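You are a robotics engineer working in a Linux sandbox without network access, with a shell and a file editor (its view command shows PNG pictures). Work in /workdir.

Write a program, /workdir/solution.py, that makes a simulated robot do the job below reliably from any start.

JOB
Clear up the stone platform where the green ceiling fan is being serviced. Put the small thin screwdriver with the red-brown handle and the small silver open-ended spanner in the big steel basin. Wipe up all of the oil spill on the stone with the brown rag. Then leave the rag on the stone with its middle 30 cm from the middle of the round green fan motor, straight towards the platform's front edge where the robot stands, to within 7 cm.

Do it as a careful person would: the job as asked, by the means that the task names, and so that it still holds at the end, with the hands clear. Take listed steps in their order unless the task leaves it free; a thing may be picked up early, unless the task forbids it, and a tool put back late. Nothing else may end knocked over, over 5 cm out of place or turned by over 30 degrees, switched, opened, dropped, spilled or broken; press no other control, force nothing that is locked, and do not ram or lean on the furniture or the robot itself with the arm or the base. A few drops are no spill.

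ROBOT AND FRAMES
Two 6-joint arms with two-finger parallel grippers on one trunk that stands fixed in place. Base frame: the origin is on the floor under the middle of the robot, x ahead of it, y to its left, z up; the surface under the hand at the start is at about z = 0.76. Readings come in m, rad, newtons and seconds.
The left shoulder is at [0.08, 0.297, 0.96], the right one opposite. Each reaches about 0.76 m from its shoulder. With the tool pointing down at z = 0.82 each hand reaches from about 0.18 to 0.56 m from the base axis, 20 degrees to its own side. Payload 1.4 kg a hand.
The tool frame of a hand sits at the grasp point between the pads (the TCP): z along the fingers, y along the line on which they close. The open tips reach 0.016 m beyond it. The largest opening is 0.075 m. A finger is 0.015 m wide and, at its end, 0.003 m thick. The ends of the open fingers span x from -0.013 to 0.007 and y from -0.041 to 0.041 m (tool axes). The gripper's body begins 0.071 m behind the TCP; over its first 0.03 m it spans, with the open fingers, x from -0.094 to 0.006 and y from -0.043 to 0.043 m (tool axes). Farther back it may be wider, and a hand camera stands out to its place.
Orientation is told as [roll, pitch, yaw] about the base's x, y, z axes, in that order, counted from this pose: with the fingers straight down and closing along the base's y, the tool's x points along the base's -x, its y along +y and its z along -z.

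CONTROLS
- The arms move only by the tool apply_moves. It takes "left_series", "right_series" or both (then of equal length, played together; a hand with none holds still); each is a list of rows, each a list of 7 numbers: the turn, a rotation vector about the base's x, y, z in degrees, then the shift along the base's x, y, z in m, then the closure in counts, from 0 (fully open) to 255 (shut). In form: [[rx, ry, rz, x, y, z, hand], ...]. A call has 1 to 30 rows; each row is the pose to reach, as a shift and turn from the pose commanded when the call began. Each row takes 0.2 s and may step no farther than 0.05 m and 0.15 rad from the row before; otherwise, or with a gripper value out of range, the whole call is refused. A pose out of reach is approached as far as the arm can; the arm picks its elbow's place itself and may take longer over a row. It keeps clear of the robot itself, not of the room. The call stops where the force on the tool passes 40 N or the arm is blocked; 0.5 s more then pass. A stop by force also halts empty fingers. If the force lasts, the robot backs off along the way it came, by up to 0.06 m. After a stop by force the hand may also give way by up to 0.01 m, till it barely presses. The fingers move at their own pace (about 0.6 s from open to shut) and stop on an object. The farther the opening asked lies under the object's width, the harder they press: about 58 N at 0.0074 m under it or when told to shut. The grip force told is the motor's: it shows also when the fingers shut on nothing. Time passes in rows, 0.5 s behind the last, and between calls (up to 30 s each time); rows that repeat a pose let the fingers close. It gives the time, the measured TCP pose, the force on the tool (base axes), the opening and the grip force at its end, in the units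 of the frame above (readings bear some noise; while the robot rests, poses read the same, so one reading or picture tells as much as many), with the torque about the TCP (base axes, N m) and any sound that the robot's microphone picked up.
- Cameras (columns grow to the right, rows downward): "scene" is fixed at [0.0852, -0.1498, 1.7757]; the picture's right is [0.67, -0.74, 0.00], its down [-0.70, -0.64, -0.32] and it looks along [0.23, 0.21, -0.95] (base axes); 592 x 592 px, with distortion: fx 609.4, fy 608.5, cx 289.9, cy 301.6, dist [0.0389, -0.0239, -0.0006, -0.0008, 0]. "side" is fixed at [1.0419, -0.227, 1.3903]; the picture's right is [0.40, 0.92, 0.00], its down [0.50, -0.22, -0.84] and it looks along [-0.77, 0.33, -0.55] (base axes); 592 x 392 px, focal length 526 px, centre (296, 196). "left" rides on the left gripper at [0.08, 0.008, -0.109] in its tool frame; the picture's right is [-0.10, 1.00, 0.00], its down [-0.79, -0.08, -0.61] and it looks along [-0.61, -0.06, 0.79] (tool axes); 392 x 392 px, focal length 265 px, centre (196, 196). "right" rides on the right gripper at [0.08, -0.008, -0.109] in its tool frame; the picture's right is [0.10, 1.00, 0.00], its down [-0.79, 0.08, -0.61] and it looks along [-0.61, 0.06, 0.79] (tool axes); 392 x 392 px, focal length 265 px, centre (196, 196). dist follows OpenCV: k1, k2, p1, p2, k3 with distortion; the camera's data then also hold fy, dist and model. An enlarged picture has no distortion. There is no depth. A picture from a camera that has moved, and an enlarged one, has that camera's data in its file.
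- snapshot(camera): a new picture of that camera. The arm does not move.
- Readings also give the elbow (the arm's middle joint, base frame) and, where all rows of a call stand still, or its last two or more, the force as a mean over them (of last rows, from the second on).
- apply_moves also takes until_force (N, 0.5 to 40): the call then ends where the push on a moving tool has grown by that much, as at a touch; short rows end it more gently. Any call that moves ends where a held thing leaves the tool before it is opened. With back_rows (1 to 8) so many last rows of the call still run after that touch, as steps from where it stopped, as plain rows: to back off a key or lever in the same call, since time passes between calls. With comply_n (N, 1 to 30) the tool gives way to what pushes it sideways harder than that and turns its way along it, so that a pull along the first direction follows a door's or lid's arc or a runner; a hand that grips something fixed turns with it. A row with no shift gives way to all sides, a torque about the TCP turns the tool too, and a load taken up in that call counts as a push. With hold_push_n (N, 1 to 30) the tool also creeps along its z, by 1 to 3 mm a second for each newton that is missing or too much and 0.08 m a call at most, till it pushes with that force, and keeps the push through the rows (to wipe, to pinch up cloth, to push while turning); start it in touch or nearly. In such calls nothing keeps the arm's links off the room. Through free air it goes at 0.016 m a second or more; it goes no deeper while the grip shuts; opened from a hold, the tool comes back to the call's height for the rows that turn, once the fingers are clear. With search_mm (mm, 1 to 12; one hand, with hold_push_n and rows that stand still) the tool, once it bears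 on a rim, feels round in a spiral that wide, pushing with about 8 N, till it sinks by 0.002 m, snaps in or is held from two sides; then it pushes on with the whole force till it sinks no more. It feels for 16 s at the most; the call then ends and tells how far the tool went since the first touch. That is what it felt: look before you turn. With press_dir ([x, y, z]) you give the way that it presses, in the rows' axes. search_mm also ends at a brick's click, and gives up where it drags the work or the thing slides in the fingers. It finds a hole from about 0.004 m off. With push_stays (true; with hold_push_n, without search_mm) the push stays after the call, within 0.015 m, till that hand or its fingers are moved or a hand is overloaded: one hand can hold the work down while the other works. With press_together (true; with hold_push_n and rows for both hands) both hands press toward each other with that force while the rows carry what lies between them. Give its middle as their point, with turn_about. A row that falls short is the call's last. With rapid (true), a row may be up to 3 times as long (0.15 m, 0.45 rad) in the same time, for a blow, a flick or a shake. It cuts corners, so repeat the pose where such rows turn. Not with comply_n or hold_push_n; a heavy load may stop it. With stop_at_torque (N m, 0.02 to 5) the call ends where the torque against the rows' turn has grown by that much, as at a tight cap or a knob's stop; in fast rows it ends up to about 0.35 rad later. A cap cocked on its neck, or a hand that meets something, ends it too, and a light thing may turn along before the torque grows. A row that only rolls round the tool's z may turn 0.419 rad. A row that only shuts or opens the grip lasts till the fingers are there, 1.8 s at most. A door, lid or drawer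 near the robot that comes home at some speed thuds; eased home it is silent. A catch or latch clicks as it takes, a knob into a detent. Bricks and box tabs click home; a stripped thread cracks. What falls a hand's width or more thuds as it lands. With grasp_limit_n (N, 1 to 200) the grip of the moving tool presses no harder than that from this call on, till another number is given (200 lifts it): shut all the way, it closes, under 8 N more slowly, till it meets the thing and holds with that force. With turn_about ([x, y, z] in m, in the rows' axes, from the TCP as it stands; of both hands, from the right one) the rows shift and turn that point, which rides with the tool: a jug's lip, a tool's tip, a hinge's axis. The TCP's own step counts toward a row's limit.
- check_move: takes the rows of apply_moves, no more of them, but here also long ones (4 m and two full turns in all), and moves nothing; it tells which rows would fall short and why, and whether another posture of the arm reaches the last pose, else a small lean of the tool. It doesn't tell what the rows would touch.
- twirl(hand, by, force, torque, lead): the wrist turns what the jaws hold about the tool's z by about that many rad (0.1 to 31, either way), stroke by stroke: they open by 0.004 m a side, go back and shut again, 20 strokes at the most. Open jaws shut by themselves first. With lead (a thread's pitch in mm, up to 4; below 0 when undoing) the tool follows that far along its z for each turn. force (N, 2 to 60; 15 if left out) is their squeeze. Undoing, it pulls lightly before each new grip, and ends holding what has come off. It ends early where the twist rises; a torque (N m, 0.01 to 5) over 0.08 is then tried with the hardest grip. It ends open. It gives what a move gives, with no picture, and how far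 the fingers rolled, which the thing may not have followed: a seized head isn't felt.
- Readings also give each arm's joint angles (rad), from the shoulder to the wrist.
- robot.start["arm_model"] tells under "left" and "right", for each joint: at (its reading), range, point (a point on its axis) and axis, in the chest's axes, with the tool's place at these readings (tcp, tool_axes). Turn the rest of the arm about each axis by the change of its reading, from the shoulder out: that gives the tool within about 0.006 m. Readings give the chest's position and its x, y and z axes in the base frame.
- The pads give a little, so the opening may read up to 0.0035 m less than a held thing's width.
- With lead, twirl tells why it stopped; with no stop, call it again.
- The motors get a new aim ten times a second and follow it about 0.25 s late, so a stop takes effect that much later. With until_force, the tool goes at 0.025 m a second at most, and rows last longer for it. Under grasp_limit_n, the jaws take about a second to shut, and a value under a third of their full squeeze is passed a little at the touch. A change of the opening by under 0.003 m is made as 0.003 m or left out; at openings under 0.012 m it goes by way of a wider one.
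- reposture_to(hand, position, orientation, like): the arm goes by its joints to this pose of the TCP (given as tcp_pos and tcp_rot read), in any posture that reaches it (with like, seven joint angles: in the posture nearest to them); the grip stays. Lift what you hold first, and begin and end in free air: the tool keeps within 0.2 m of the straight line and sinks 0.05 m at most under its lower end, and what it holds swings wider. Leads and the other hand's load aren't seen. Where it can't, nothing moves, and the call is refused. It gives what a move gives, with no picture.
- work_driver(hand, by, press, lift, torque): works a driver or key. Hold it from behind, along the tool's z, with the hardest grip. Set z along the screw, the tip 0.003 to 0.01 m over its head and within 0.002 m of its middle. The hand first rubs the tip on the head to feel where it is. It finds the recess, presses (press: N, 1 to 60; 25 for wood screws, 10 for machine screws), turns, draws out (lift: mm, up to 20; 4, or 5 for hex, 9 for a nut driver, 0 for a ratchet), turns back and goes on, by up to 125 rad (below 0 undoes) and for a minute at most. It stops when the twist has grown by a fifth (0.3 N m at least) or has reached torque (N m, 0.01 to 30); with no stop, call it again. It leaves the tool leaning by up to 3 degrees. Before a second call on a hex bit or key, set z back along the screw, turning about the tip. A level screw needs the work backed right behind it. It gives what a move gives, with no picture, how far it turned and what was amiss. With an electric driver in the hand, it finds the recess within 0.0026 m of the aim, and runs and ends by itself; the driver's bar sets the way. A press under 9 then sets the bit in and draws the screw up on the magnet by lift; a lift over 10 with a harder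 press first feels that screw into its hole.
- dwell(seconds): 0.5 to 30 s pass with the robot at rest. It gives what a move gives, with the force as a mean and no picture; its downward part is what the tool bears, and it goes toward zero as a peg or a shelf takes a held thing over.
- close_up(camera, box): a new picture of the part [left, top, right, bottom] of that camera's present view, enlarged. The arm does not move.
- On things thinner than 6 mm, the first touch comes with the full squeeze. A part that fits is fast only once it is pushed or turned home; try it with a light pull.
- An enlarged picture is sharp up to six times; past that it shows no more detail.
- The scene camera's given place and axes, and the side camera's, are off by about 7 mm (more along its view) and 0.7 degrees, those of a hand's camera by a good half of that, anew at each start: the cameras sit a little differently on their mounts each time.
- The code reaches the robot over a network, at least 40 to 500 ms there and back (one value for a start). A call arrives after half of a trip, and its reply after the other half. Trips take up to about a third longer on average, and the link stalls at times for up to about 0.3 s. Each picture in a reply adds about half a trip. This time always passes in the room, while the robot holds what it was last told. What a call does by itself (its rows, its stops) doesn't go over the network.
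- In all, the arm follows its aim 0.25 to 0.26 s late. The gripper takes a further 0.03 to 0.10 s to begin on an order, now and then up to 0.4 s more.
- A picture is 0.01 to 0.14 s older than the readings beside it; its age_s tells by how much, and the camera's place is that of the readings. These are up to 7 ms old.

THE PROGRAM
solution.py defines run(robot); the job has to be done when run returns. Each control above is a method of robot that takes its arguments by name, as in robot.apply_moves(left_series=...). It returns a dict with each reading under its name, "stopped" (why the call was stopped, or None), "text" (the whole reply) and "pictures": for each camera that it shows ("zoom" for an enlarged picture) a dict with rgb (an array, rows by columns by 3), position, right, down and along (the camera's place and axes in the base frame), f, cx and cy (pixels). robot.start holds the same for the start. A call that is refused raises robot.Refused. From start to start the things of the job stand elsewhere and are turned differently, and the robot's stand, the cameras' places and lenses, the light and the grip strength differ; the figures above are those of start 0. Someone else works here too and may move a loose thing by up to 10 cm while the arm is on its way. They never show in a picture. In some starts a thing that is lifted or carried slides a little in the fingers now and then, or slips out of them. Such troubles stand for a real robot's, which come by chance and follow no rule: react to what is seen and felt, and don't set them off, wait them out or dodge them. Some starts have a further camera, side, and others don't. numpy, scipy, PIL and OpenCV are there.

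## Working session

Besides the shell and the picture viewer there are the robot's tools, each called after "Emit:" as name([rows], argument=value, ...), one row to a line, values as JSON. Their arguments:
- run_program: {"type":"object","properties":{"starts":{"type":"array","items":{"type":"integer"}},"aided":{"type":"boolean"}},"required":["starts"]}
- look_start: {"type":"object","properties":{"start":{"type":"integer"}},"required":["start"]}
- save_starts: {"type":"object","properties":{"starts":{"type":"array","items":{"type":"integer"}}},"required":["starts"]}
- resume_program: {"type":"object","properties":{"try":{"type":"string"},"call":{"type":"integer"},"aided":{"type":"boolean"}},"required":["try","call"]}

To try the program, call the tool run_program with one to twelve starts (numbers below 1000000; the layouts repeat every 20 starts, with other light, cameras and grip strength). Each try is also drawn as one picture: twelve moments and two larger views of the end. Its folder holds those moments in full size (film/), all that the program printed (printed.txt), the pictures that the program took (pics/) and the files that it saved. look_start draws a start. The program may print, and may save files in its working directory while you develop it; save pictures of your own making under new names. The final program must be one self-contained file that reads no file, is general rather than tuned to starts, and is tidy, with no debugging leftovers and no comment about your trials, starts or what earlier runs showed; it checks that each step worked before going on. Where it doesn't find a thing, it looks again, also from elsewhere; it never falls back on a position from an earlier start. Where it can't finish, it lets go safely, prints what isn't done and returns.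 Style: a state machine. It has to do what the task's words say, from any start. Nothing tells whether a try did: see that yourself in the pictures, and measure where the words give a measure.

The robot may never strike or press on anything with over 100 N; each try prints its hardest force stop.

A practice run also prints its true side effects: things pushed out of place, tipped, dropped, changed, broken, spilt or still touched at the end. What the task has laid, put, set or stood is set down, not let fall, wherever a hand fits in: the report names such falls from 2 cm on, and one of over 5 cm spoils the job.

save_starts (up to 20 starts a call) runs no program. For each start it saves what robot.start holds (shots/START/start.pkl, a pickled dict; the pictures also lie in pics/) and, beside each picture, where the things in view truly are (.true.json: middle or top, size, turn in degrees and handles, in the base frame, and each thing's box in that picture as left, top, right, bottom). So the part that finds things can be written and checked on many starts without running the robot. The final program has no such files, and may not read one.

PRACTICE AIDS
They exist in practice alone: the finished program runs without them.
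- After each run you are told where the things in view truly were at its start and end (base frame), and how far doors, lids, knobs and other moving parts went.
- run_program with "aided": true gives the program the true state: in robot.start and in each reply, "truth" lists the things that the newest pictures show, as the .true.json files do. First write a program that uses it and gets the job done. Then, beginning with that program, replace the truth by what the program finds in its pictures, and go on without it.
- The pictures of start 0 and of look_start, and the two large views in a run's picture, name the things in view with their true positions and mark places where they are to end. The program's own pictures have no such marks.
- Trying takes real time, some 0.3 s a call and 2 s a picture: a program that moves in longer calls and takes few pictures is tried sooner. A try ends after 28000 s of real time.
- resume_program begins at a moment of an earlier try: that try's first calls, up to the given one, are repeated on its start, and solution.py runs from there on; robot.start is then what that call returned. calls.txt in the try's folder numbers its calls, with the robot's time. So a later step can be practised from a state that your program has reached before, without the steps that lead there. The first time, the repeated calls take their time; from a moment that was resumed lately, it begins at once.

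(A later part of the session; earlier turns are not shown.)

```bash
cd /workdir; ls -R runs/002_start0; cat runs/002_start0/calls.txt | cut -c1-200; grep -v -E "^(right_|chest|left_elbow)" runs/002_start0/printed.txt | cut -c1-260 | head -120
```

```text
runs/002_start0:
calls.txt
film
film.png
pics
printed.txt
solution.py

runs/002_start0/film:
00_0s.png
01_0s.png
02_5s.png
03_5s.png
04_5s.png
05_10s.png
06_10s.png
07_17s.png
08_17s.png
09_17s.png
10_22s.png
11_22s.png

runs/002_start0/pics:
000_left.json
000_left.png
000_right.json
000_right.png
000_scene.json
000_scene.png
000_side.json
000_side.png
003_scene.json
003_scene.png
004_zoom.json
004_zoom.png
016_zoom.json
016_zoom.png
1 2.1 s apply_moves
2 4.8 s apply_moves
3 5.3 s snapshot
4 5.9 s close_up
5 6.5 s check_move
6 9.4 s apply_moves
7 10.5 s apply_moves
8 12.3 s apply_moves
9 13.6 s apply_moves
10 16.6 s apply_moves
11 18.1 s dwell
12 19.6 s apply_moves
13 21.1 s apply_moves
14 21.5 s close_up
GO right [0.25, -0.42, 1.03] 7 2.0737240314483643 [] ['stopped', 'text', 'time', 'left_tcp_pos', 'left_tcp_rot', 'left_wrist_force', 'left_moment', 'left_grip_width', 'left_grip_force', 'left_joint angles', 'left_elbow', 'right_tcp_pos', 'right_tcp_rot', 'righ
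time: 2.1
left_tcp_pos: [0.2928, 0.2647, 1.0259]
left_tcp_rot: [0.005, 0.0, -0.002]
left_wrist_force: [0.0, 0.1, 0.8]
left_moment: [-0.01, 0.0, -0.01]
left_grip_width: 0.0749
left_grip_force: 0.2
left_joint angles: [0.131, 0.04, 0.0, 1.602, 1.499, 1.576, 0.127]
right joints allow a turn about the tool's z of: [2.094, -1.745]
GO left [0.22, 0.55, 1.03] 9 2.434638500213623 [] ['stopped', 'text', 'time', 'left_tcp_pos', 'left_tcp_rot', 'left_wrist_force', 'left_moment', 'left_grip_width', 'left_grip_force', 'left_joint angles', 'left_elbow', 'left hand out of reach, approached as far
time: 4.8
left_tcp_pos: [0.2237, 0.5296, 1.0287]
left_tcp_rot: [0.005, -0.011, 0.829]
left_wrist_force: [-2.0, -2.8, -2.4]
left_moment: [0.05, -0.02, 0.02]
left_grip_width: 0.0749
left_grip_force: 0.0
left_joint angles: [-0.932, 0.213, 0.0, 1.393, 1.524, 1.576, -0.105]
left hand out of reach, approached as far as the arm can: row 9 (row 9: joint 4 at its end (1 is at the shoulder); short by 0.021 m and 0.07 rad)
left joints allow a turn about the tool's z of: [1.92, -2.269]
taken
3.95 times; it has an f, cx and cy of its own {'position': array([ 0.0852, -0.1498,  1.7757]), 'right': array([ 0.6727, -0.7399,  0.    ]), 'down': array([-0.702 , -0.6383, -0.3157]), 'along': array([ 0.2336,  0.2124, -0.9489]), 'f': 2408.2, 'cx': 433.4, 'cy':
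{'stopped': None, 'text': 'left hand would fall short: row 1 (row 1: joint 4 at its end (1 is at the shoulder); short by 0.397 m and 0.0 rad; no clear posture reaches the last pose from here)', 'left hand would fall short': 'row 1 (row 1: joint 4 at its end (1
GO left [0.4, 0.27, 0.95] 10 2.413048028945923 [] ['stopped', 'text', 'time', 'left_tcp_pos', 'left_tcp_rot', 'left_wrist_force', 'left_moment', 'left_grip_width', 'left_grip_force', 'left_joint angles', 'left_elbow', 'right_tcp_pos', 'right_tcp_rot', 'right_w
time: 9.4
left_tcp_pos: [0.3988, 0.2704, 0.95]
left_tcp_rot: [-0.007, 0.005, 0.007]
left_wrist_force: [-7.4, 1.2, -2.4]
left_moment: [0.02, 0.0, -0.04]
left_grip_width: 0.0749
left_grip_force: 0.1
left_joint angles: [0.073, 0.442, 0.0, 1.403, 1.302, 1.562, 0.08]
left joints allow a turn about the tool's z of: [2.094, -1.92]
GO left [0.4, 0.27, 0.95] 1 0.9436860084533691 [] ['stopped', 'text', 'time', 'left_tcp_pos', 'left_tcp_rot', 'left_wrist_force', 'left_moment', 'left_grip_width', 'left_grip_force', 'left_joint angles', 'left_elbow', 'right_tcp_pos', 'right_tcp_rot', 'right_w
time: 10.5
left_tcp_pos: [0.4009, 0.2697, 0.9501]
left_tcp_rot: [0.0, 0.002, 0.002]
left_wrist_force: [-4.4, 0.7, -1.5]
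left_moment: [-0.04, -0.02, -0.01]
left_grip_width: 0.0749
left_grip_force: 0.2
left_joint angles: [0.079, 0.449, 0.0, 1.393, 1.302, 1.571, 0.08]
left joints allow a turn about the tool's z of: [2.094, -1.92]
GO left [0.414, 0.164, 0.86] 4 2.126309394836426 [] ['stopped', 'text', 'time', 'left_tcp_pos', 'left_tcp_rot', 'left_wrist_force', 'left_moment', 'left_grip_width', 'left_grip_force', 'left_joint angles', 'left_elbow', 'right_tcp_pos', 'right_tcp_rot', 'right
time: 12.3
left_tcp_pos: [0.416, 0.1648, 0.8636]
left_tcp_rot: [0.0, -0.005, 0.11]
left_wrist_force: [3.4, -0.1, 0.2]
left_moment: [0.02, 0.01, -0.09]
left_grip_width: 0.0749
left_grip_force: 0.1
left_joint angles: [0.316, 0.635, 0.0, 1.452, 1.051, 1.573, 0.426]
left joints allow a turn about the tool's z of: [2.618, -1.571]
GO left [0.414, 0.164, 0.81] 2 1.115422248840332 [] ['stopped', 'text', 'time', 'left_tcp_pos', 'left_tcp_rot', 'left_wrist_force', 'left_moment', 'left_grip_width', 'left_grip_force', 'left_joint angles', 'left_elbow', 'right_tcp_pos', 'right_tcp_rot', 'right
time: 13.6
left_tcp_pos: [0.4169, 0.1631, 0.812]
left_tcp_rot: [-0.003, -0.009, 0.118]
left_wrist_force: [1.1, -0.4, 2.3]
left_moment: [0.05, 0.04, -0.02]
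left_grip_width: 0.04
left_grip_force: 0.0
left_joint angles: [0.318, 0.707, 0.0, 1.546, 0.878, 1.573, 0.438]
left joints allow a turn about the tool's z of: [2.618, -1.571]
GO left [0.414, 0.164, 0.75] 2 2.4718525409698486 [] ['stopped', 'text', 'time', 'left_tcp_pos', 'left_tcp_rot', 'left_wrist_force', 'left_moment', 'left_grip_width', 'left_grip_force', 'left_joint angles', 'left_elbow', 'right_tcp_pos', 'right_tcp_rot', 'righ
time: 16.6
left_tcp_pos: [0.4142, 0.1639, 0.7765]
left_tcp_rot: [0.002, 0.0, 0.124]
left_wrist_force: [1.1, -0.5, 0.6]
left_moment: [0.04, 0.04, 0.0]
left_grip_width: 0.04
left_grip_force: 0.1
left_joint angles: [0.318, 0.773, 0.0, 1.59, 0.778, 1.573, 0.443]
left joints allow a turn about the tool's z of: [2.618, -1.571]
stopped in row 2 (left hand): the force on the tool changed by as much as was asked; the commanded pose now lies on the row's line, as far along as the tool got
time: 18.1
left_tcp_pos: [0.4144, 0.1638, 0.7765]
left_tcp_rot: [0.002, -0.002, 0.124]
left_wrist_force: [0.5, -0.8, -0.5]
left_mean force: [0.26, -0.06, 0.18]
left_moment: [0.01, 0.05, 0.0]
left_grip_width: 0.04
left_grip_force: 0.0
left_joint angles: [0.319, 0.773, 0.0, 1.59, 0.778, 1.573, 0.443]
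time: 19.6
left_tcp_pos: [0.4143, 0.1638, 0.7765]
left_tcp_rot: [0.002, 0.0, 0.124]
left_wrist_force: [-2.1, 1.6, 0.5]
left_mean force: [-2.23, 1.04, 0.32]
left_moment: [0.0, 0.0, 0.0]
left_grip_width: 0.0091
left_grip_force: 57.8
left_joint angles: [0.318, 0.773, 0.0, 1.59, 0.778, 1.573, 0.443]
left joints allow a turn about the tool's z of: [2.618, -1.571]
GO left [0.414, 0.164, 0.86] 3 1.9290220737457275 [] ['stopped', 'text', 'time', 'left_tcp_pos', 'left_tcp_rot', 'left_wrist_force', 'left_moment', 'left_grip_width', 'left_grip_force', 'left_joint angles', 'left_elbow', 'right_tcp_pos', 'right_tcp_rot', 'righ
time: 21.1
left_tcp_pos: [0.4128, 0.1648, 0.8513]
left_tcp_rot: [0.005, 0.007, 0.126]
left_wrist_force: [-1.8, -0.2, -3.3]
left_moment: [0.0, -0.02, -0.02]
left_grip_width: 0.0091
left_grip_force: 57.7
left_joint angles: [0.316, 0.649, 0.0, 1.48, 1.021, 1.573, 0.442]
left joints allow a turn about the tool's z of: [2.618, -1.571]
1.96 times; it has an f, cx and cy of its own {'position': array([0.3318, 0.1632, 0.9616]), 'right': array([-0.0249,  0.9996,  0.0051]), 'down': array([0.7962, 0.0167, 0.6048]), 'along': array([ 0.6046,  0.0192, -0.7963]), 'f': 519.5, 'cx': 196.0, 'cy': 196.0,
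```

View /workdir/runs/002_start0/film.png

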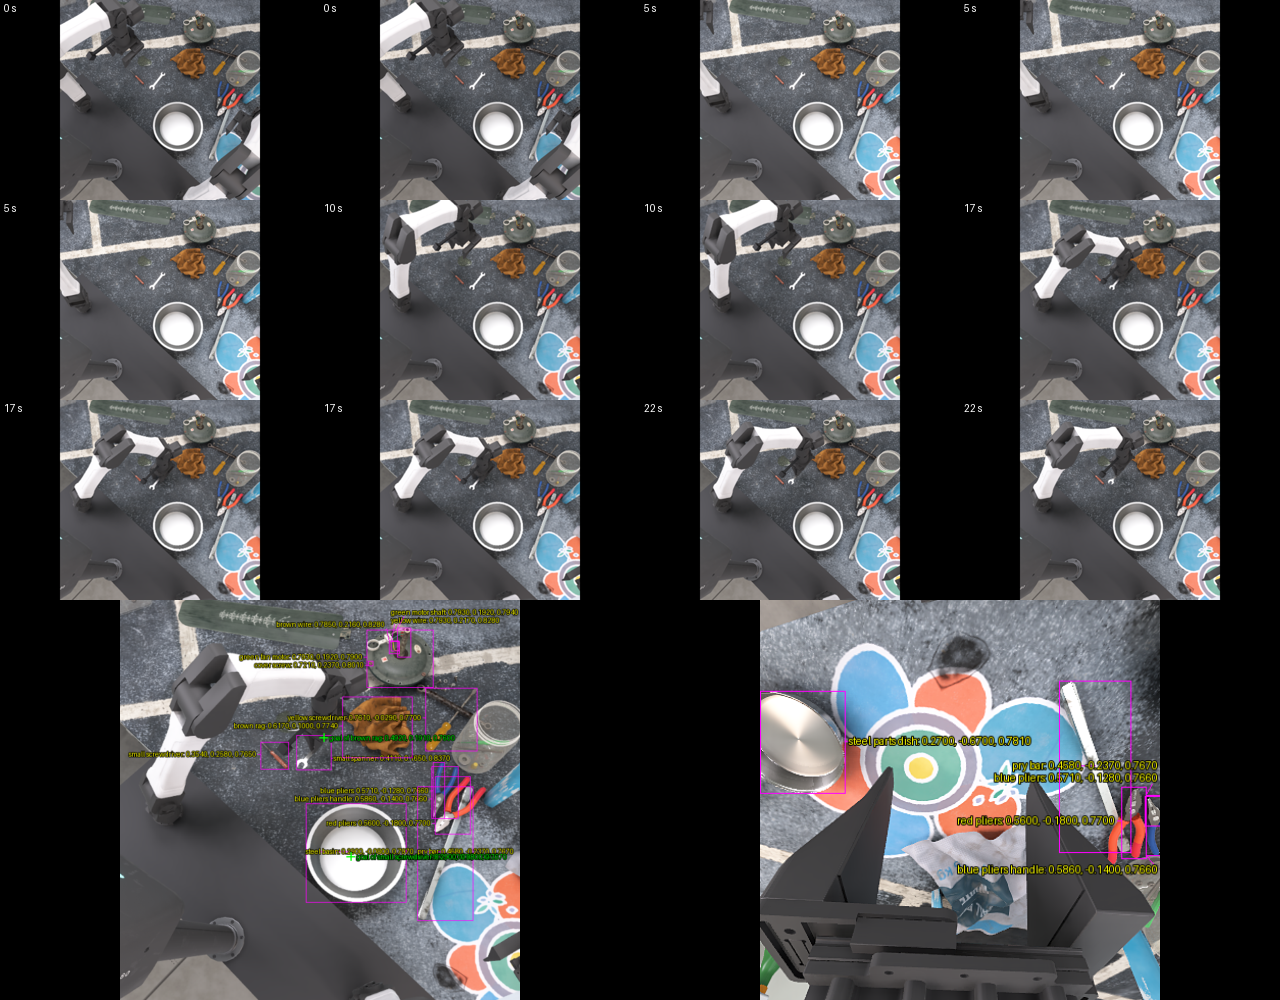

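```bash
cd /workdir; python3 - <<'E'
import cv2,numpy as np
a=cv2.imread('runs/002_start0/pics/004_zoom.png');b=cv2.imread('runs/002_start0/pics/016_zoom.png');c=cv2.imread('runs/002_start0/pics/003_scene.png')
print(a.shape,b.shape)
b=cv2.resize(b,(592,592))
cv2.imwrite('dev/v.png',np.hstack([c,a,b]))
E
```

```text
(592, 592, 3) (392, 392, 3)
```

View /workdir/dev/v.png

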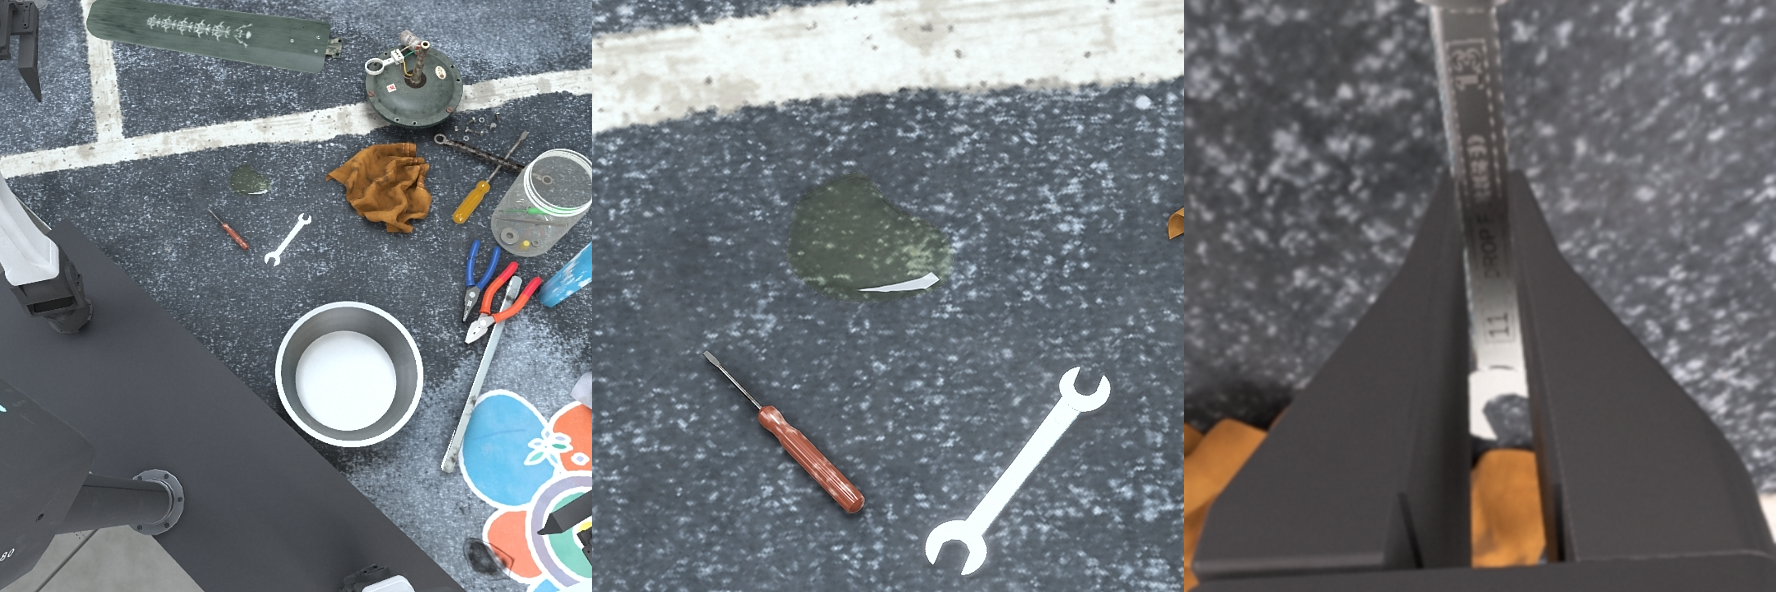

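```bash
cd /workdir; cat > dev/core.py <<'E'
import numpy as np, cv2, time, pickle
from scipy.spatial.transform import Rotation as Ro
DOWN=np.diag([-1.,1,-1])
def turn(axis,a): return Ro.from_euler(axis,a).as_matrix()
def attitude(heading,tilt=0.,lean=0.):
    return turn('z',heading)@turn('x',lean)@turn('y',-tilt)@DOWN
class Kin:
    def __init__(s,start,side):
        m=start['arm_model'][side]
        use=[i for i,a in enumerate(m['axis']) if np.linalg.norm(a)>0.5]
        chest=np.array(start['chest position'])
        pt=np.array(m['point'])[use]+chest; ax=np.array(m['axis'])[use]
        tcp=np.array(m['tcp'])+chest; R=np.array(m['tool_axes']).T
        wrist=pt[5]+ax[5]*np.dot(pt[4]-pt[5],ax[5])
        s.base=pt[0][:2]; s.sh=np.array([np.linalg.norm(pt[1][:2]-s.base),pt[1][2]])
        s.l1=np.linalg.norm(pt[2]-pt[1]); s.l2=np.linalg.norm(pt[3]-pt[2]); s.l3=np.linalg.norm(wrist-pt[3])
        s.w=R.T@(wrist-tcp)
        g=s.angles(tcp,R)
        F=turn('z',g[0])
        ideal=[np.array([0,0,1.]),F[:,1],F[:,1],F[:,1],(F@turn('y',g[1:4].sum()))[:,0],-R[:,2]]
        sign=np.sign([a@b for a,b in zip(ax,ideal)])
        ends=g[:,None]+sign[:,None]*(np.array(m['range'])[use]-np.array(m['at'])[use][:,None])
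        s.lo,s.hi=ends.min(1),ends.max(1)
    def angles(s,p,R):
        W=p+R@s.w; d=W[:2]-s.base; az=np.arctan2(d[1],d[0])
        th,ph,ps=Ro.from_matrix(turn('z',-az)@R@DOWN).as_euler('YXZ')
        r=np.hypot(*d)-s.sh[0]+s.l3*np.sin(th); z=W[2]-s.sh[1]+s.l3*np.cos(th)
        c=(r*r+z*z-s.l1**2-s.l2**2)/(2*s.l1*s.l2)
        if abs(c)>1: return None
        bend=np.arccos(c); up=np.arctan2(r,z)-np.arctan2(s.l2*np.sin(bend),s.l1+s.l2*c)
        return np.array([az,up,bend,th-up-bend,ph,ps])
    def pose(s,g):
        az,up,bend,wr,ph,ps=g; th=up+bend+wr
        r=s.sh[0]+s.l1*np.sin(up)+s.l2*np.sin(up+bend)-s.l3*np.sin(th)
        z=s.sh[1]+s.l1*np.cos(up)+s.l2*np.cos(up+bend)-s.l3*np.cos(th)
        R=turn('z',az)@Ro.from_euler('YXZ',[th,ph,ps]).as_matrix()@DOWN
        return np.array([s.base[0]+r*np.cos(az),s.base[1]+r*np.sin(az),z])-R@s.w,R
    def margin(s,p,R):
        g=s.angles(p,R)
        if g is None: return -1
        return min((g-s.lo).min(),(s.hi-g).min(),g[2]-0.15)
class Bot:
    def __init__(s,robot):
        s.robot=robot; s.r=robot.start; s.kin={k:Kin(robot.start,k) for k in ('left','right')}; s.grip={'left':0,'right':0}
    def pose(s,side): return np.array(s.r[side+'_tcp_pos']),Ro.from_euler('xyz',s.r[side+'_tcp_rot']).as_matrix()@DOWN
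    def play(s,side,poses,**k):
        p0,R0=s.pose(side)
        for i in range(0,len(poses),30):
            part=poses[i:i+30]
            rows=[[*map(float,np.degrees(Ro.from_matrix(R@R0.T).as_rotvec())),*map(float,p-p0),s.grip[side]] for p,R in part]
            s.r=s.robot.apply_moves(**{side+'_series':rows},**k)
            p0,R0=part[-1]
            s.show(side,k)
            if s.r['stopped']: break
        return s.r['stopped']
    def show(s,side,k=''):
        r=s.r
        extra=[l for l in r['text'].split('\n') if not l.startswith(('left_','right_','chest','time','left joints','right joints'))]
        print(r['time'],side,r[side+'_tcp_pos'],r[side+'_tcp_rot'],'F',r[side+'_wrist_force'],'w',r[side+'_grip_width'],r[side+'_grip_force'],k,extra)
    def line(s,side,p,R=None,step=0.03,**k):
        p0,R0=s.pose(side); p=np.array(p,float); R=R0 if R is None else R
        w=Ro.from_matrix(R@R0.T).as_rotvec()
        n=int(max(np.linalg.norm(p-p0)/step,np.linalg.norm(w)/0.12))+1
        return s.play(side,[(p0+(p-p0)*i/n,Ro.from_rotvec(w*i/n).as_matrix()@R0) for i in range(1,n+1)],**k)
    def swing(s,side,p,R,**k):
        K=s.kin[side]; g0=K.angles(*s.pose(side)); g1=K.angles(np.array(p,float),R)
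        for n in range(1,90):
            P=[K.pose(g0+(g1-g0)*i/n) for i in range(n+1)]
            if all(np.linalg.norm(a[0]-b[0])<0.04 and Ro.from_matrix(a[1]@b[1].T).magnitude()<0.13 for a,b in zip(P,P[1:])): break
        return s.play(side,P[1:],**k)
    def set_grip(s,side,g,**k):
        s.grip[side]=g; return s.play(side,[s.pose(side)]*2,**k)
    def park(s,side):
        sg=1 if side=='left' else -1
        s.swing(side,*s.kin[side].pose([sg*0.9,0.0,1.5,-1.7,0,0]))
    def truth(s,name,r=None):
        t=(r or s.r)['truth']
        t=t['things'] if isinstance(t,dict) else t
        for x in t:
            if x['name']==name: return x
    def pic(s,cam): 
        r=s.robot.snapshot(camera=cam); s.last=r; return r['pictures'][cam]
    def zoom(s,cam,P,half):
        c=s.robot.start['pictures'][cam]; d=np.array(P)-c['position']; z=d@c['along']
        u=c['cx']+c['f']*(d@c['right'])/z; v=c['cy']+c['f']*(d@c['down'])/z; h=c['f']*half/z
        H,W=c['rgb'].shape[:2]
        u=np.clip(u,h,W-h);v=np.clip(v,h,H-h)
        r=s.robot.close_up(camera=cam,box=[int(u-h),int(v-h),int(u+h),int(v+h)]); s.last=r; return r['pictures']['zoom']
E
cat > dev/t.py <<'E'
from core import *
d=pickle.load(open('../shots/0/start.pkl','rb'))
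for side in ('left','right'):
    K=Kin(d,side); print(K.lo.round(2),K.hi.round(2),K.l1,K.l2,K.l3,K.w,K.sh)
    p=np.array(d[side+'_tcp_pos']);R=Ro.from_euler('xyz',d[side+'_tcp_rot']).as_matrix()@DOWN
    g=K.angles(p,R);print(g.round(3),K.pose(g)[0],p)
    print(K.pose([0.9,0.0,1.5,-1.7,0,0]))
    for t in (0,10,20,30,35,40,45,50):
        r=0.3
        while K.margin(np.array([0.06+r,K.base[1],0.775]),attitude(0,np.radians(t)))>0 or r<0.5 and t>0: r+=0.002
        print(t,round(r,3))
E
cd dev; python3 t.py
```

```text
[-3.02 -1.54 -0.21 -4.44 -1.54 -2.06] [ 2.58  2.06  2.81 -1.37  1.54  2.06] 0.2640125943965553 0.252243473651946 0.07400147906430314 [-4.39944943e-02 -3.47591851e-05 -1.66372585e-01] [0.01996998 0.9601    ]
[-0.131  0.041  1.361 -1.401  0.005  0.127] [0.2928 0.2646 1.0259] [0.2928 0.2646 1.0259]
(array([0.23147326, 0.51639138, 0.99763265]), array([[-0.60921915, -0.78332691,  0.12349484],
       [-0.76771252,  0.62160997,  0.15562303],
       [-0.19866933,  0.        , -0.98006658]]))
0 0.488
10 0.53
20 0.574
30 0.616
35 0.636
40 0.656
45 0.674
50 0.692
[-2.58 -1.54 -0.21 -4.44 -1.54 -2.06] [ 3.02  2.06  2.81 -1.37  1.54  2.06] 0.26399321960989836 0.25220271608370914 0.07401458383436887 [-4.39797030e-02 -4.11027944e-05 -1.66260814e-01] [0.02000025 0.9601    ]
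[-0.005  0.469  1.388 -1.86  -0.004  0.003] [ 0.3978 -0.3023  0.8839] [ 0.3978 -0.3023  0.8839]
(array([ 0.23145866, -0.08361681,  0.99771003]), array([[-0.60921915, -0.78332691,  0.12349484],
       [-0.76771252,  0.62160997,  0.15562303],
       [-0.19866933,  0.        , -0.98006658]]))
0 0.488
10 0.53
20 0.574
30 0.616
35 0.636
40 0.656
45 0.674
50 0.692
```

```bash
cd /workdir; cat dev/core.py > solution.py; cat >> solution.py <<'E'
def run(robot):
    b=Bot(robot)
    b.park('right')
    rag=np.array(b.truth('brown rag',robot.start)['centre']); oil=np.array(b.truth('platform middle',robot.start)['top'])
    P=np.array([0.55,0.15,1.05])
    for ps in (0,np.pi/2):
        R=turn('z',-0.3)@turn('y',-np.pi/2)@turn('z',ps)@DOWN
        b.swing('left',P,R); b.line('left',P,R)
        b.zoom('scene',P+R@[0,0,-0.1],0.17)
    b.park('left')
    b.zoom('scene',oil,0.2)
    az=np.arctan2(rag[1]-0.3,rag[0]-0.06)
    R=attitude(az,np.radians(32))
    b.swing('left',[rag[0]-0.03,rag[1],0.93],R)
    b.pic('left')
    b.line('left',[rag[0],rag[1],0.83],R)
    b.line('left',[rag[0],rag[1],0.755],R,until_force=8)
    b.pic('left')
    b.set_grip('left',255)
    b.line('left',[rag[0]-0.03,rag[1],0.92],R)
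    b.pic('side'); b.pic('left')
    R=attitude(0,np.radians(10))
    b.swing('left',[oil[0],oil[1],0.92],R)
    b.pic('side')
    b.line('left',[oil[0],oil[1],0.83],R)
    b.line('left',[oil[0],oil[1],0.75],R,until_force=6)
    b.zoom('side',oil,0.15)
    p0,R0=b.pose('left')
    pts=[p0+[0.04*np.sin(i*np.pi/6),0,0] for i in range(1,13)]
    b.play('left',[(p,R0) for p in pts],hold_push_n=6,press_dir=[0,0,-1])
    b.zoom('side',oil,0.15)
    b.line('left',[oil[0],oil[1],0.93],R)
    b.swing('left',[0.3,0.1,0.97],attitude(-0.6,0.1))
    b.zoom('scene',oil,0.12)
E
```

```text
(no output)
```

Emit:
run_program(starts=[5], aided=true)

```text
start 5: the program ran to its end; ended at 46 s after 28 calls; force stops 0; side effects: rag is still touched; picture: runs/003_start5/film.png
truly, at the start (base frame, m): small spanner middle [0.395, 0.067, 0.762], turned 21.0 degrees; steel basin middle [0.29, -0.13, 0.797], turned -90.0 degrees; small screwdriver middle [0.358, 0.147, 0.765], turned -162.0 degrees; brown rag middle [0.617, 0.05, 0.774], its own corners [[0.55, 0.143, 0.761], [0.546, -0.007, 0.761], [0.664, -0.001, 0.761], [0.697, 0.065, 0.761]], 45% lying open; platform middle top [0.5, 0.25, 0.76], turned -90.0 degrees; pry bar middle [0.458, -0.287, 0.767], turned -162.0 degrees; red pliers handle middle [0.568, -0.253, 0.773], turned to -0.0 degrees (shut 0.0, open 32.0); red pliers middle [0.56, -0.23, 0.77], turned -179.0 degrees; blue pliers handle middle [0.586, -0.19, 0.766], turned to 0.0 degrees (shut 0.0, open 32.0); blue pliers middle [0.571, -0.178, 0.766], turned -159.0 degrees; wire connector middle [0.685, -0.205, 0.772], turned -90.0 degrees; old bearing middle [0.681, -0.175, 0.769], turned -90.0 degrees; hex nut middle [0.704,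 -0.217, 0.767], turned -65.0 degrees; centre punch middle [0.71, -0.185, 0.802], turned 104.0 degrees; plastic jar middle [0.715, -0.183, 0.85], turned -90.0 degrees; green screwdriver middle [0.724, -0.181, 0.814], turned 103.0 degrees
truly, at the end (base frame, m): small spanner middle [0.395, 0.067, 0.762], turned 21.0 degrees; steel basin middle [0.29, -0.13, 0.797], turned -90.0 degrees; small screwdriver middle [0.358, 0.147, 0.765], turned -162.0 degrees; brown rag middle [0.292, 0.1, 0.938], its own corners [[0.221, 0.095, 0.873], [0.242, 0.088, 0.86], [0.351, 0.076, 0.904], [0.332, 0.084, 0.89]], 18% lying open; platform middle top [0.5, 0.25, 0.76], turned -90.0 degrees; steel parts dish middle [0.27, -0.72, 0.781], turned -90.0 degrees; pry bar middle [0.458, -0.287, 0.767], turned -162.0 degrees; grease tin middle [0.31, -0.88, 0.776], turned -90.0 degrees; blue pliers middle [0.571, -0.178, 0.766], turned -159.0 degrees
truly, parts that move: red pliers handle turns from 0 (shut) to 32 (open) degrees: -0 at the start, -0 to -0 on the way, -0 at the end; blue pliers handle turns from 0 (shut) to 32 (open) degrees: 0 at the start, 0 to 0 on the way, 0 at the end; green motor shaft turns from 0 (shut) to 360 (open) degrees: -0 at the start, -0 to -0 on the way, -0 at the end
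2.5 right [0.2301, -0.5185, 0.9949] [-0.005, -0.206, -0.906] F [2.6, -2.6, 1.4] w 0.075 0.1 {} []
5.8 left [0.5533, 0.1505, 1.0471] [-0.417, -1.559, 0.122] F [4.3, -1.3, 0.9] w 0.075 0.1 {} []
6.8 left [0.5503, 0.15, 1.0503] [-0.527, -1.569, 0.227] F [1.4, -0.6, 0.9] w 0.075 0.1 {} []
10.5 left [0.5478, 0.1491, 1.0569] [-1.585, -0.01, 1.288] F [0.5, -0.4, 2.4] w 0.075 0.0 {} []
11.4 left [0.5486, 0.1496, 1.048] [-1.567, 0.002, 1.269] F [-2.2, -0.5, 1.4] w 0.075 0.1 {} []
16.1 left [0.2328, 0.5147, 0.9936] [0.001, -0.185, 0.906] F [-2.0, -4.0, -3.9] w 0.075 0.1 {} []
21.5 left [0.5859, 0.0517, 0.9356] [0.001, -0.578, -0.422] F [-12.3, 7.1, -3.5] w 0.075 0.0 {} []
23.3 left [0.6136, 0.0521, 0.832] [0.005, -0.55, -0.42] F [-11.2, 3.8, -0.3] w 0.075 0.1 {} []
26.7 left [0.6245, 0.0483, 0.7816] [0.004, -0.581, -0.419] F [-5.4, 3.0, 1.3] w 0.075 0.0 {'until_force': 8} ["stopped in row 3 (left hand): the force on the tool changed by as much as was asked; the commanded pose now lies on the row's line, as far along as the tool got"]
29.8 left [0.6233, 0.0478, 0.7822] [0.005, -0.578, -0.422] F [-0.6, -0.5, 0.7] w 0.0029 60.5 {} []
31.6 left [0.5848, 0.0545, 0.907] [0.002, -0.534, -0.426] F [8.9, -3.8, -0.5] w 0.0029 59.5 {} []
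34.3 left [0.5031, 0.249, 0.9273] [0.0, -0.187, -0.01] F [9.9, -1.2, 0.5] w 0.0029 59.6 {} []
36.1 left [0.4991, 0.2498, 0.8402] [0.0, -0.192, -0.002] F [0.2, -0.1, 1.8] w 0.0029 60.1 {} []
37.8 left [0.4962, 0.2501, 0.8243] [0.002, -0.17, 0.002] F [-0.2, 0.7, -1.2] w 0.0029 60.5 {'until_force': 6} ["stopped in row 1 (left hand): the force on the tool changed by as much as was asked; the commanded pose now lies on the row's line, as far along as the tool got"]
41.3 left [0.4972, 0.2494, 0.7931] [-0.002, -0.183, 0.005] F [-9.2, 0.4, 1.6] w 0.0029 59.4 {'hold_push_n': 6, 'press_dir': [0, 0, -1]} []
43.4 left [0.4981, 0.2489, 0.9184] [0.004, -0.15, 0.003] F [-5.1, 1.8, -4.3] w 0.0029 59.4 {} []
45.8 left [0.3028, 0.1007, 0.9776] [0.002, -0.114, -0.581] F [3.5, -4.1, 2.0] w 0.0029 60.2 {} []
```

```bash
cd /workdir; cat > dev/mont.py <<'E'
import sys,glob,cv2,numpy as np,os
# usage: mont.py out size cols files...
out,size,cols=sys.argv[1],int(sys.argv[2]),int(sys.argv[3]); fs=sys.argv[4:]
ims=[]
for f in fs:
    a=cv2.imread(f); k=size/max(a.shape[:2]); a=cv2.resize(a,None,fx=k,fy=k,interpolation=cv2.INTER_AREA if k<1 else cv2.INTER_CUBIC)
    c=np.zeros((size,size,3),np.uint8); c[:min(size,a.shape[0]),:min(size,a.shape[1])]=a[:size,:size]
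    lab=os.path.basename(f)[:-4]
    if 'runs/' in f: lab=f.split('runs/')[1].split('/')[0].split('start')[-1]+':'+lab
    cv2.putText(c,lab,(3,14),0,0.45,(0,255,255),1); ims.append(c)
while len(ims)%cols: ims.append(np.zeros((size,size,3),np.uint8))
cv2.imwrite(out,np.vstack([np.hstack(ims[i:i+cols]) for i in range(0,len(ims),cols)]))
E
python3 dev/mont.py dev/v.png 400 4 $(ls runs/003_start5/pics/*.png | grep -v 000_)
```

```text
(no output)
```

View /workdir/dev/v.png

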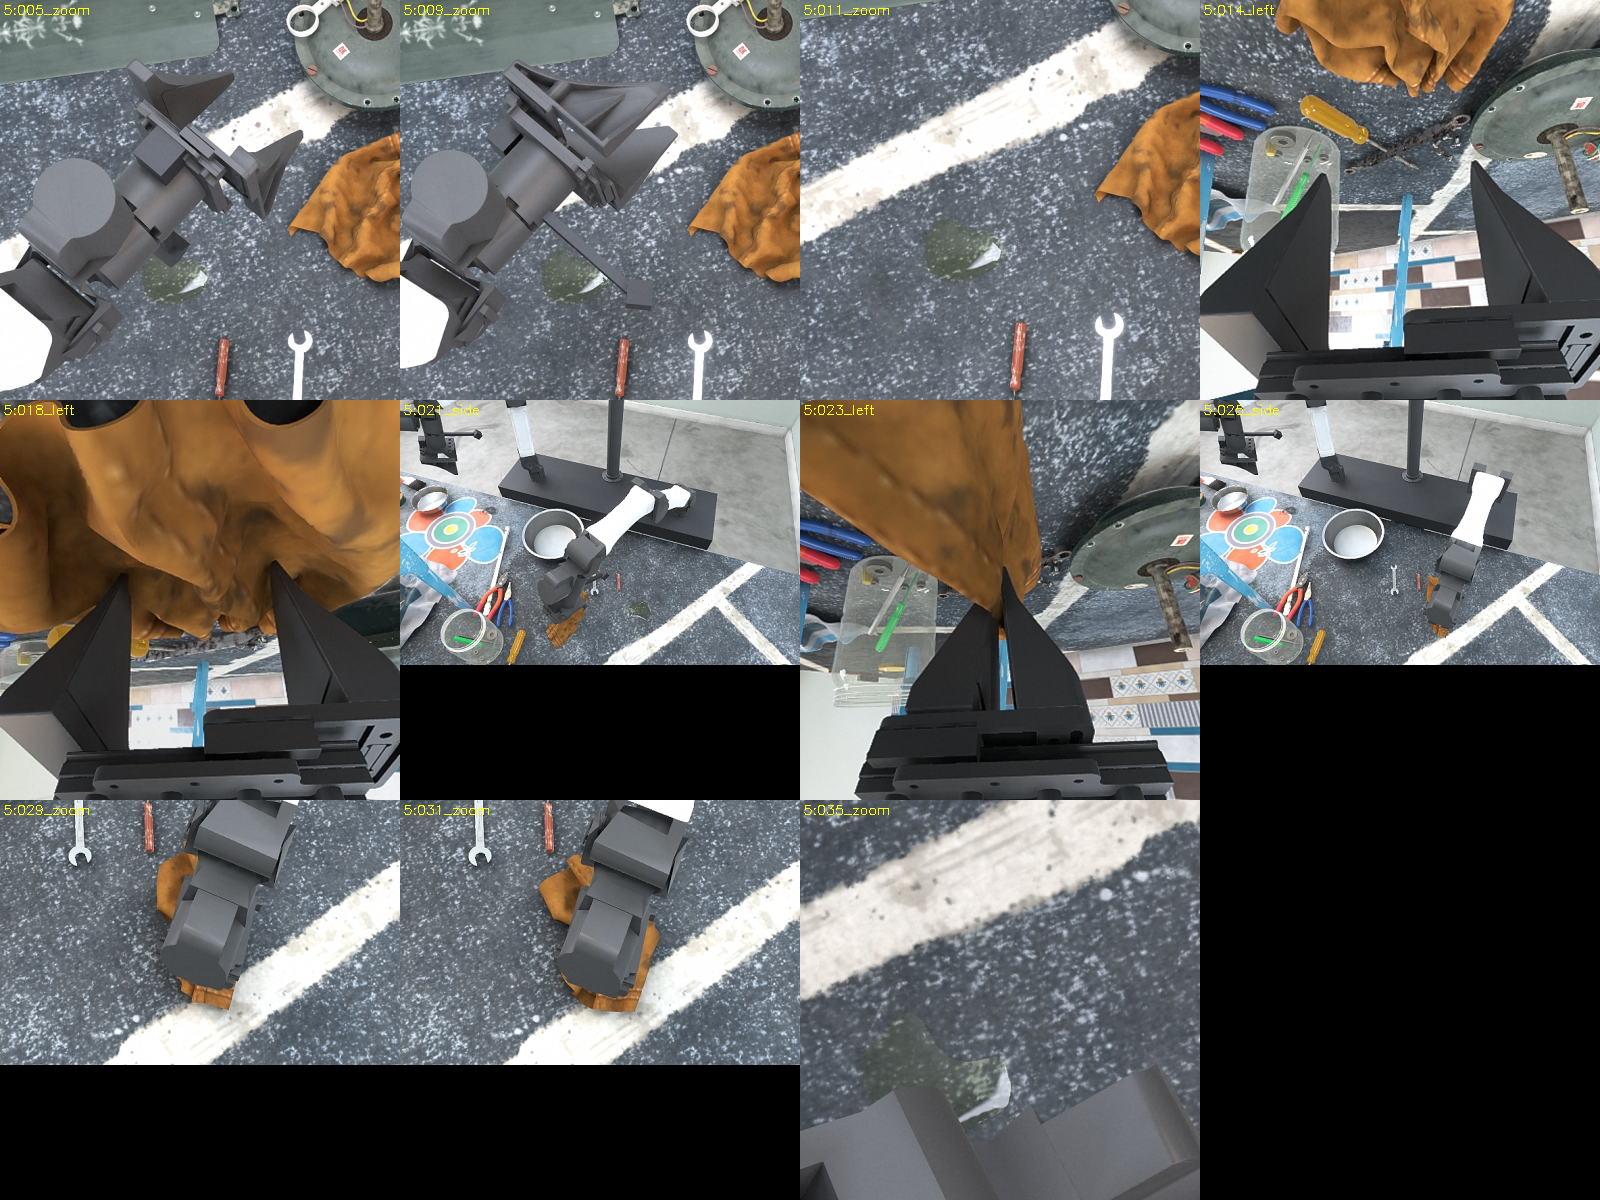

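```bash
cd /workdir; cat > dev/io_.py <<'E'
import json,cv2,numpy as np
def load(path):
    d=json.load(open(path[:-4]+'.json'))
    d={k:(np.array(v) if isinstance(v,list) else v) for k,v in d.items()}
    d['rgb']=cv2.imread(path)[:,:,::-1].copy(); return d
E
cat > dev/t.py <<'E'
from core import *
from io_ import load
out=[]
for f,p,r,ax in (('005',[0.5503, 0.15, 1.0503],[-0.527, -1.569, 0.227],1),('009',[0.5486, 0.1496, 1.048],[-1.567, 0.002, 1.269],0)):
    c=load(f'../runs/003_start5/pics/{f}_zoom.png'); R=Ro.from_euler('xyz',r).as_matrix()@DOWN
    a,z=np.meshgrid(np.arange(-0.15,0.15,0.0005),np.arange(-0.28,0.04,0.0005))
    L=np.zeros(a.shape+(3,)); L[...,ax]=a; L[...,2]=z
    if ax==1: L[...,0]=-0.044
    d=L@R.T+p-c['position']; zz=d@c['along']
    im=cv2.remap(c['rgb'],(c['cx']+c['f']*(d@c['right'])/zz).astype('f4'),(c['cy']+c['f']*(d@c['down'])/zz).astype('f4'),1)
    im=(255*(im/255.)**0.7).astype('u1')
    for k in range(-14,15,2): cv2.line(im,(300+k*20,0),(300+k*20,640),(255,255,0) if k==0 else (0,120,255),1); cv2.putText(im,str(k),(302+k*20,12),0,0.4,(255,0,0))
    for k in range(-28,5,2): cv2.line(im,(0,560+k*20),(600,560+k*20),(255,255,0) if k==0 else (0,120,255),1); cv2.putText(im,str(k),(2,558+k*20),0,0.4,(255,0,0))
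    out.append(im); print(R.T@(c['position']-p))
cv2.imwrite('v.png',np.hstack(out)[:,:,::-1])
E
cd dev; python3 t.py
```

```text
[-0.7567777  -0.30123981 -0.22631046]
[ 0.30159133 -0.75824594 -0.22597064]
```

View /workdir/dev/v.png

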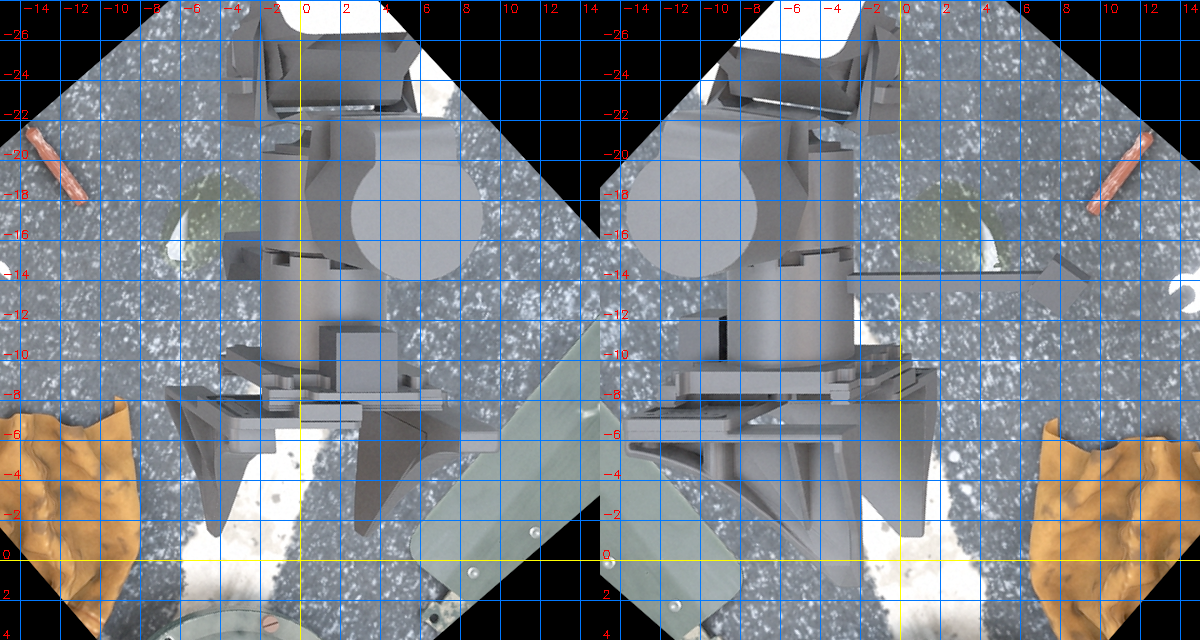

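```bash
cd /workdir; cat dev/core.py > solution.py; cat >> solution.py <<'E'
def run(robot):
    b=Bot(robot)
    b.park('right')
    rag=np.array(b.truth('brown rag',robot.start)['centre']); oil=np.array(b.truth('platform middle',robot.start)['top'])
    az=np.arctan2(rag[1]-0.3,rag[0]-0.06)
    R=attitude(az,np.radians(32))
    b.swing('left',[rag[0]-0.03,rag[1],0.93],R)
    b.line('left',[rag[0],rag[1],0.80],R)
    b.play('left',[b.pose('left')]*8,hold_push_n=4,press_dir=[0,0,-1])
    b.set_grip('left',255)
    b.line('left',[rag[0]-0.03,rag[1],0.92],R)
    R=attitude(0,np.radians(10))
    for k in range(4):
        b.swing('left',[oil[0],oil[1],0.92],R)
        b.line('left',[oil[0],oil[1],0.80],R)
        b.play('left',[b.pose('left')]*8,hold_push_n=6,press_dir=[0,0,-1])
        p0,R0=b.pose('left')
        if k==1: pts=[p0+[0.04*np.sin(i*np.pi/6),0,0] for i in range(1,13)]
        if k==2: pts=[p0+[0,0.04*np.sin(i*np.pi/6),0] for i in range(1,13)]
        if k==3: pts=[p0+[0.03*np.cos(i*np.pi/6),0.03*np.sin(i*np.pi/6),0] for i in range(1,25)]
        if k: b.play('left',[(p,R0) for p in pts],hold_push_n=6,press_dir=[0,0,-1])
        b.pic('left')
        b.line('left',[oil[0],oil[1],0.93],R)
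        b.park('left')
        b.zoom('scene',oil,0.1)
    b.pic('scene')
    goal=oil+[-0.008,-0.109,0]
    b.swing('left',[goal[0],goal[1],0.92],R)
    b.line('left',[goal[0],goal[1],0.785],R)
    b.set_grip('left',0)
    b.line('left',[goal[0],goal[1],0.93],R)
    b.park('left')
    b.zoom('scene',goal,0.2)
E
```

```text
(no output)
```

Emit:
run_program(starts=[5], aided=true)

```text
start 5: the program ran to its end; ended at 91 s after 44 calls; force stops 0; side effects: none; picture: runs/004_start5/film.png
truly, at the start (base frame, m): small spanner middle [0.395, 0.067, 0.762], turned 21.0 degrees; steel basin middle [0.29, -0.13, 0.797], turned -90.0 degrees; small screwdriver middle [0.358, 0.147, 0.765], turned -162.0 degrees; brown rag middle [0.617, 0.05, 0.774], its own corners [[0.55, 0.143, 0.761], [0.546, -0.007, 0.761], [0.664, -0.001, 0.761], [0.697, 0.065, 0.761]], 45% lying open; platform middle top [0.5, 0.25, 0.76], turned -90.0 degrees; pry bar middle [0.458, -0.287, 0.767], turned -162.0 degrees; red pliers handle middle [0.568, -0.253, 0.773], turned to -0.0 degrees (shut 0.0, open 32.0); red pliers middle [0.56, -0.23, 0.77], turned -179.0 degrees; blue pliers handle middle [0.586, -0.19, 0.766], turned to 0.0 degrees (shut 0.0, open 32.0); blue pliers middle [0.571, -0.178, 0.766], turned -159.0 degrees; wire connector middle [0.685, -0.205, 0.772], turned -90.0 degrees; old bearing middle [0.681, -0.175, 0.769], turned -90.0 degrees; hex nut middle [0.704, -0.217, 0.767], turned -65.0 degrees; centre punch middle [0.71, -0.185, 0.802], turned 104.0 degrees; plastic jar middle [0.715, -0.183, 0.85], turned -90.0 degrees; green screwdriver middle [0.724, -0.181, 0.814], turned 103.0 degrees
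truly, at the end (base frame, m): small spanner middle [0.395, 0.067, 0.762], turned 21.0 degrees; steel basin middle [0.29, -0.13, 0.797], turned -90.0 degrees; small screwdriver middle [0.358, 0.147, 0.765], turned -162.0 degrees; brown rag middle [0.493, 0.129, 0.773], its own corners [[0.451, 0.122, 0.761], [0.48, 0.088, 0.762], [0.552, 0.09, 0.762], [0.535, 0.133, 0.763]], 30% lying open; platform middle top [0.5, 0.25, 0.76], turned -90.0 degrees; steel parts dish middle [0.27, -0.72, 0.781], turned -90.0 degrees; pry bar middle [0.458, -0.287, 0.767], turned -162.0 degrees; grease tin middle [0.31, -0.88, 0.776], turned -90.0 degrees
truly, parts that move: red pliers handle turns from 0 (shut) to 32 (open) degrees: -0 at the start, -0 to -0 on the way, -0 at the end; blue pliers handle turns from 0 (shut) to 32 (open) degrees: 0 at the start, 0 to 0 on the way, 0 at the end; green motor shaft turns from 0 (shut) to 360 (open) degrees: -0 at the start, -0 to -0 on the way, -0 at the end
[2.8, 4.4, 2.5] w 0.003 60.1 {} []
28.2 left [0.4992, 0.2478, 0.9234] [-0.007, -0.182, 0.012] F [-11.0, 1.7, -2.8] w 0.003 59.9 {} []
30.0 left [0.5011, 0.2487, 0.8026] [0.0, -0.183, 0.005] F [1.4, -0.5, 2.0] w 0.003 59.9 {} []
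32.3 left [0.5026, 0.2486, 0.7829] [0.0, -0.189, 0.005] F [1.3, -0.3, 4.4] w 0.003 59.8 {'hold_push_n': 6, 'press_dir': [0, 0, -1]} []
35.4 left [0.5085, 0.2485, 0.7781] [-0.002, -0.216, 0.004] F [-8.0, 0.6, 10.1] w 0.003 60.1 {'hold_push_n': 6, 'press_dir': [0, 0, -1]} []
37.7 left [0.4879, 0.2527, 0.893] [0.01, -0.11, 0.002] F [2.4, 0.1, -3.3] w 0.003 59.4 {} []
41.0 left [0.2343, 0.5154, 1.0063] [0.003, -0.213, 0.88] F [-1.9, -2.7, -2.1] w 0.003 60.2 {} []
44.7 left [0.4953, 0.2492, 0.9248] [-0.005, -0.176, 0.012] F [-12.0, 2.0, -2.9] w 0.003 60.0 {} []
46.5 left [0.5062, 0.2482, 0.803] [-0.004, -0.19, 0.005] F [-0.7, -0.4, 1.6] w 0.003 59.6 {} []
48.8 left [0.5073, 0.2481, 0.7811] [-0.004, -0.192, 0.005] F [1.0, 0.2, 4.2] w 0.003 59.7 {'hold_push_n': 6, 'press_dir': [0, 0, -1]} []
52.0 left [0.5203, 0.2322, 0.7792] [-0.049, -0.243, 0.002] F [4.6, -3.1, 7.8] w 0.003 59.8 {'hold_push_n': 6, 'press_dir': [0, 0, -1]} []
54.2 left [0.4796, 0.2636, 0.8984] [0.044, -0.089, 0.003] F [6.6, -0.2, -1.9] w 0.003 59.8 {} []
57.6 left [0.2354, 0.5237, 1.0064] [0.009, -0.218, 0.887] F [-0.3, -2.8, -1.8] w 0.003 59.7 {} []
61.3 left [0.4962, 0.246, 0.9225] [-0.005, -0.176, 0.012] F [-10.5, 0.8, -2.9] w 0.003 59.8 {} []
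63.0 left [0.5056, 0.2476, 0.8042] [-0.005, -0.189, 0.005] F [-2.0, 0.6, 2.7] w 0.003 60.3 {} []
65.3 left [0.5061, 0.2478, 0.7821] [-0.005, -0.192, 0.005] F [-2.0, 0.2, 2.8] w 0.003 60.4 {'hold_push_n': 6, 'press_dir': [0, 0, -1]} []
70.9 left [0.5396, 0.2383, 0.7784] [-0.028, -0.211, 0.002] F [-8.4, -1.3, 9.3] w 0.003 60.4 {'hold_push_n': 6, 'press_dir': [0, 0, -1]} []
73.1 left [0.4901, 0.2602, 0.8903] [0.024, -0.124, 0.0] F [6.2, -0.9, -1.8] w 0.003 59.8 {} []
76.3 left [0.2345, 0.5181, 1.0077] [0.008, -0.217, 0.887] F [4.6, 2.5, 0.3] w 0.003 59.6 {} []
81.0 left [0.4913, 0.1411, 0.9269] [-0.007, -0.176, 0.017] F [-4.5, 2.1, 0.9] w 0.003 59.6 {} []
82.9 left [0.4971, 0.139, 0.7852] [-0.009, -0.185, 0.002] F [-0.1, 0.3, 4.1] w 0.003 59.8 {} []
84.5 left [0.4952, 0.1402, 0.7832] [-0.004, -0.18, -0.002] F [-0.8, 0.3, 1.2] w 0.0746 0.1 {} []
86.2 left [0.4899, 0.14, 0.9185] [0.007, -0.154, -0.005] F [-4.5, 2.4, -3.0] w 0.0746 0.0 {} []
90.2 left [0.2319, 0.5177, 1.0053] [0.003, -0.202, 0.902] F [3.3, 2.7, 1.3] w 0.0746 0.1 {} []
```

```bash
cd /workdir; python3 dev/mont.py dev/v.png 400 4 $(ls runs/004_start5/pics/*.png | grep -v 000_)
```

```text
(no output)
```

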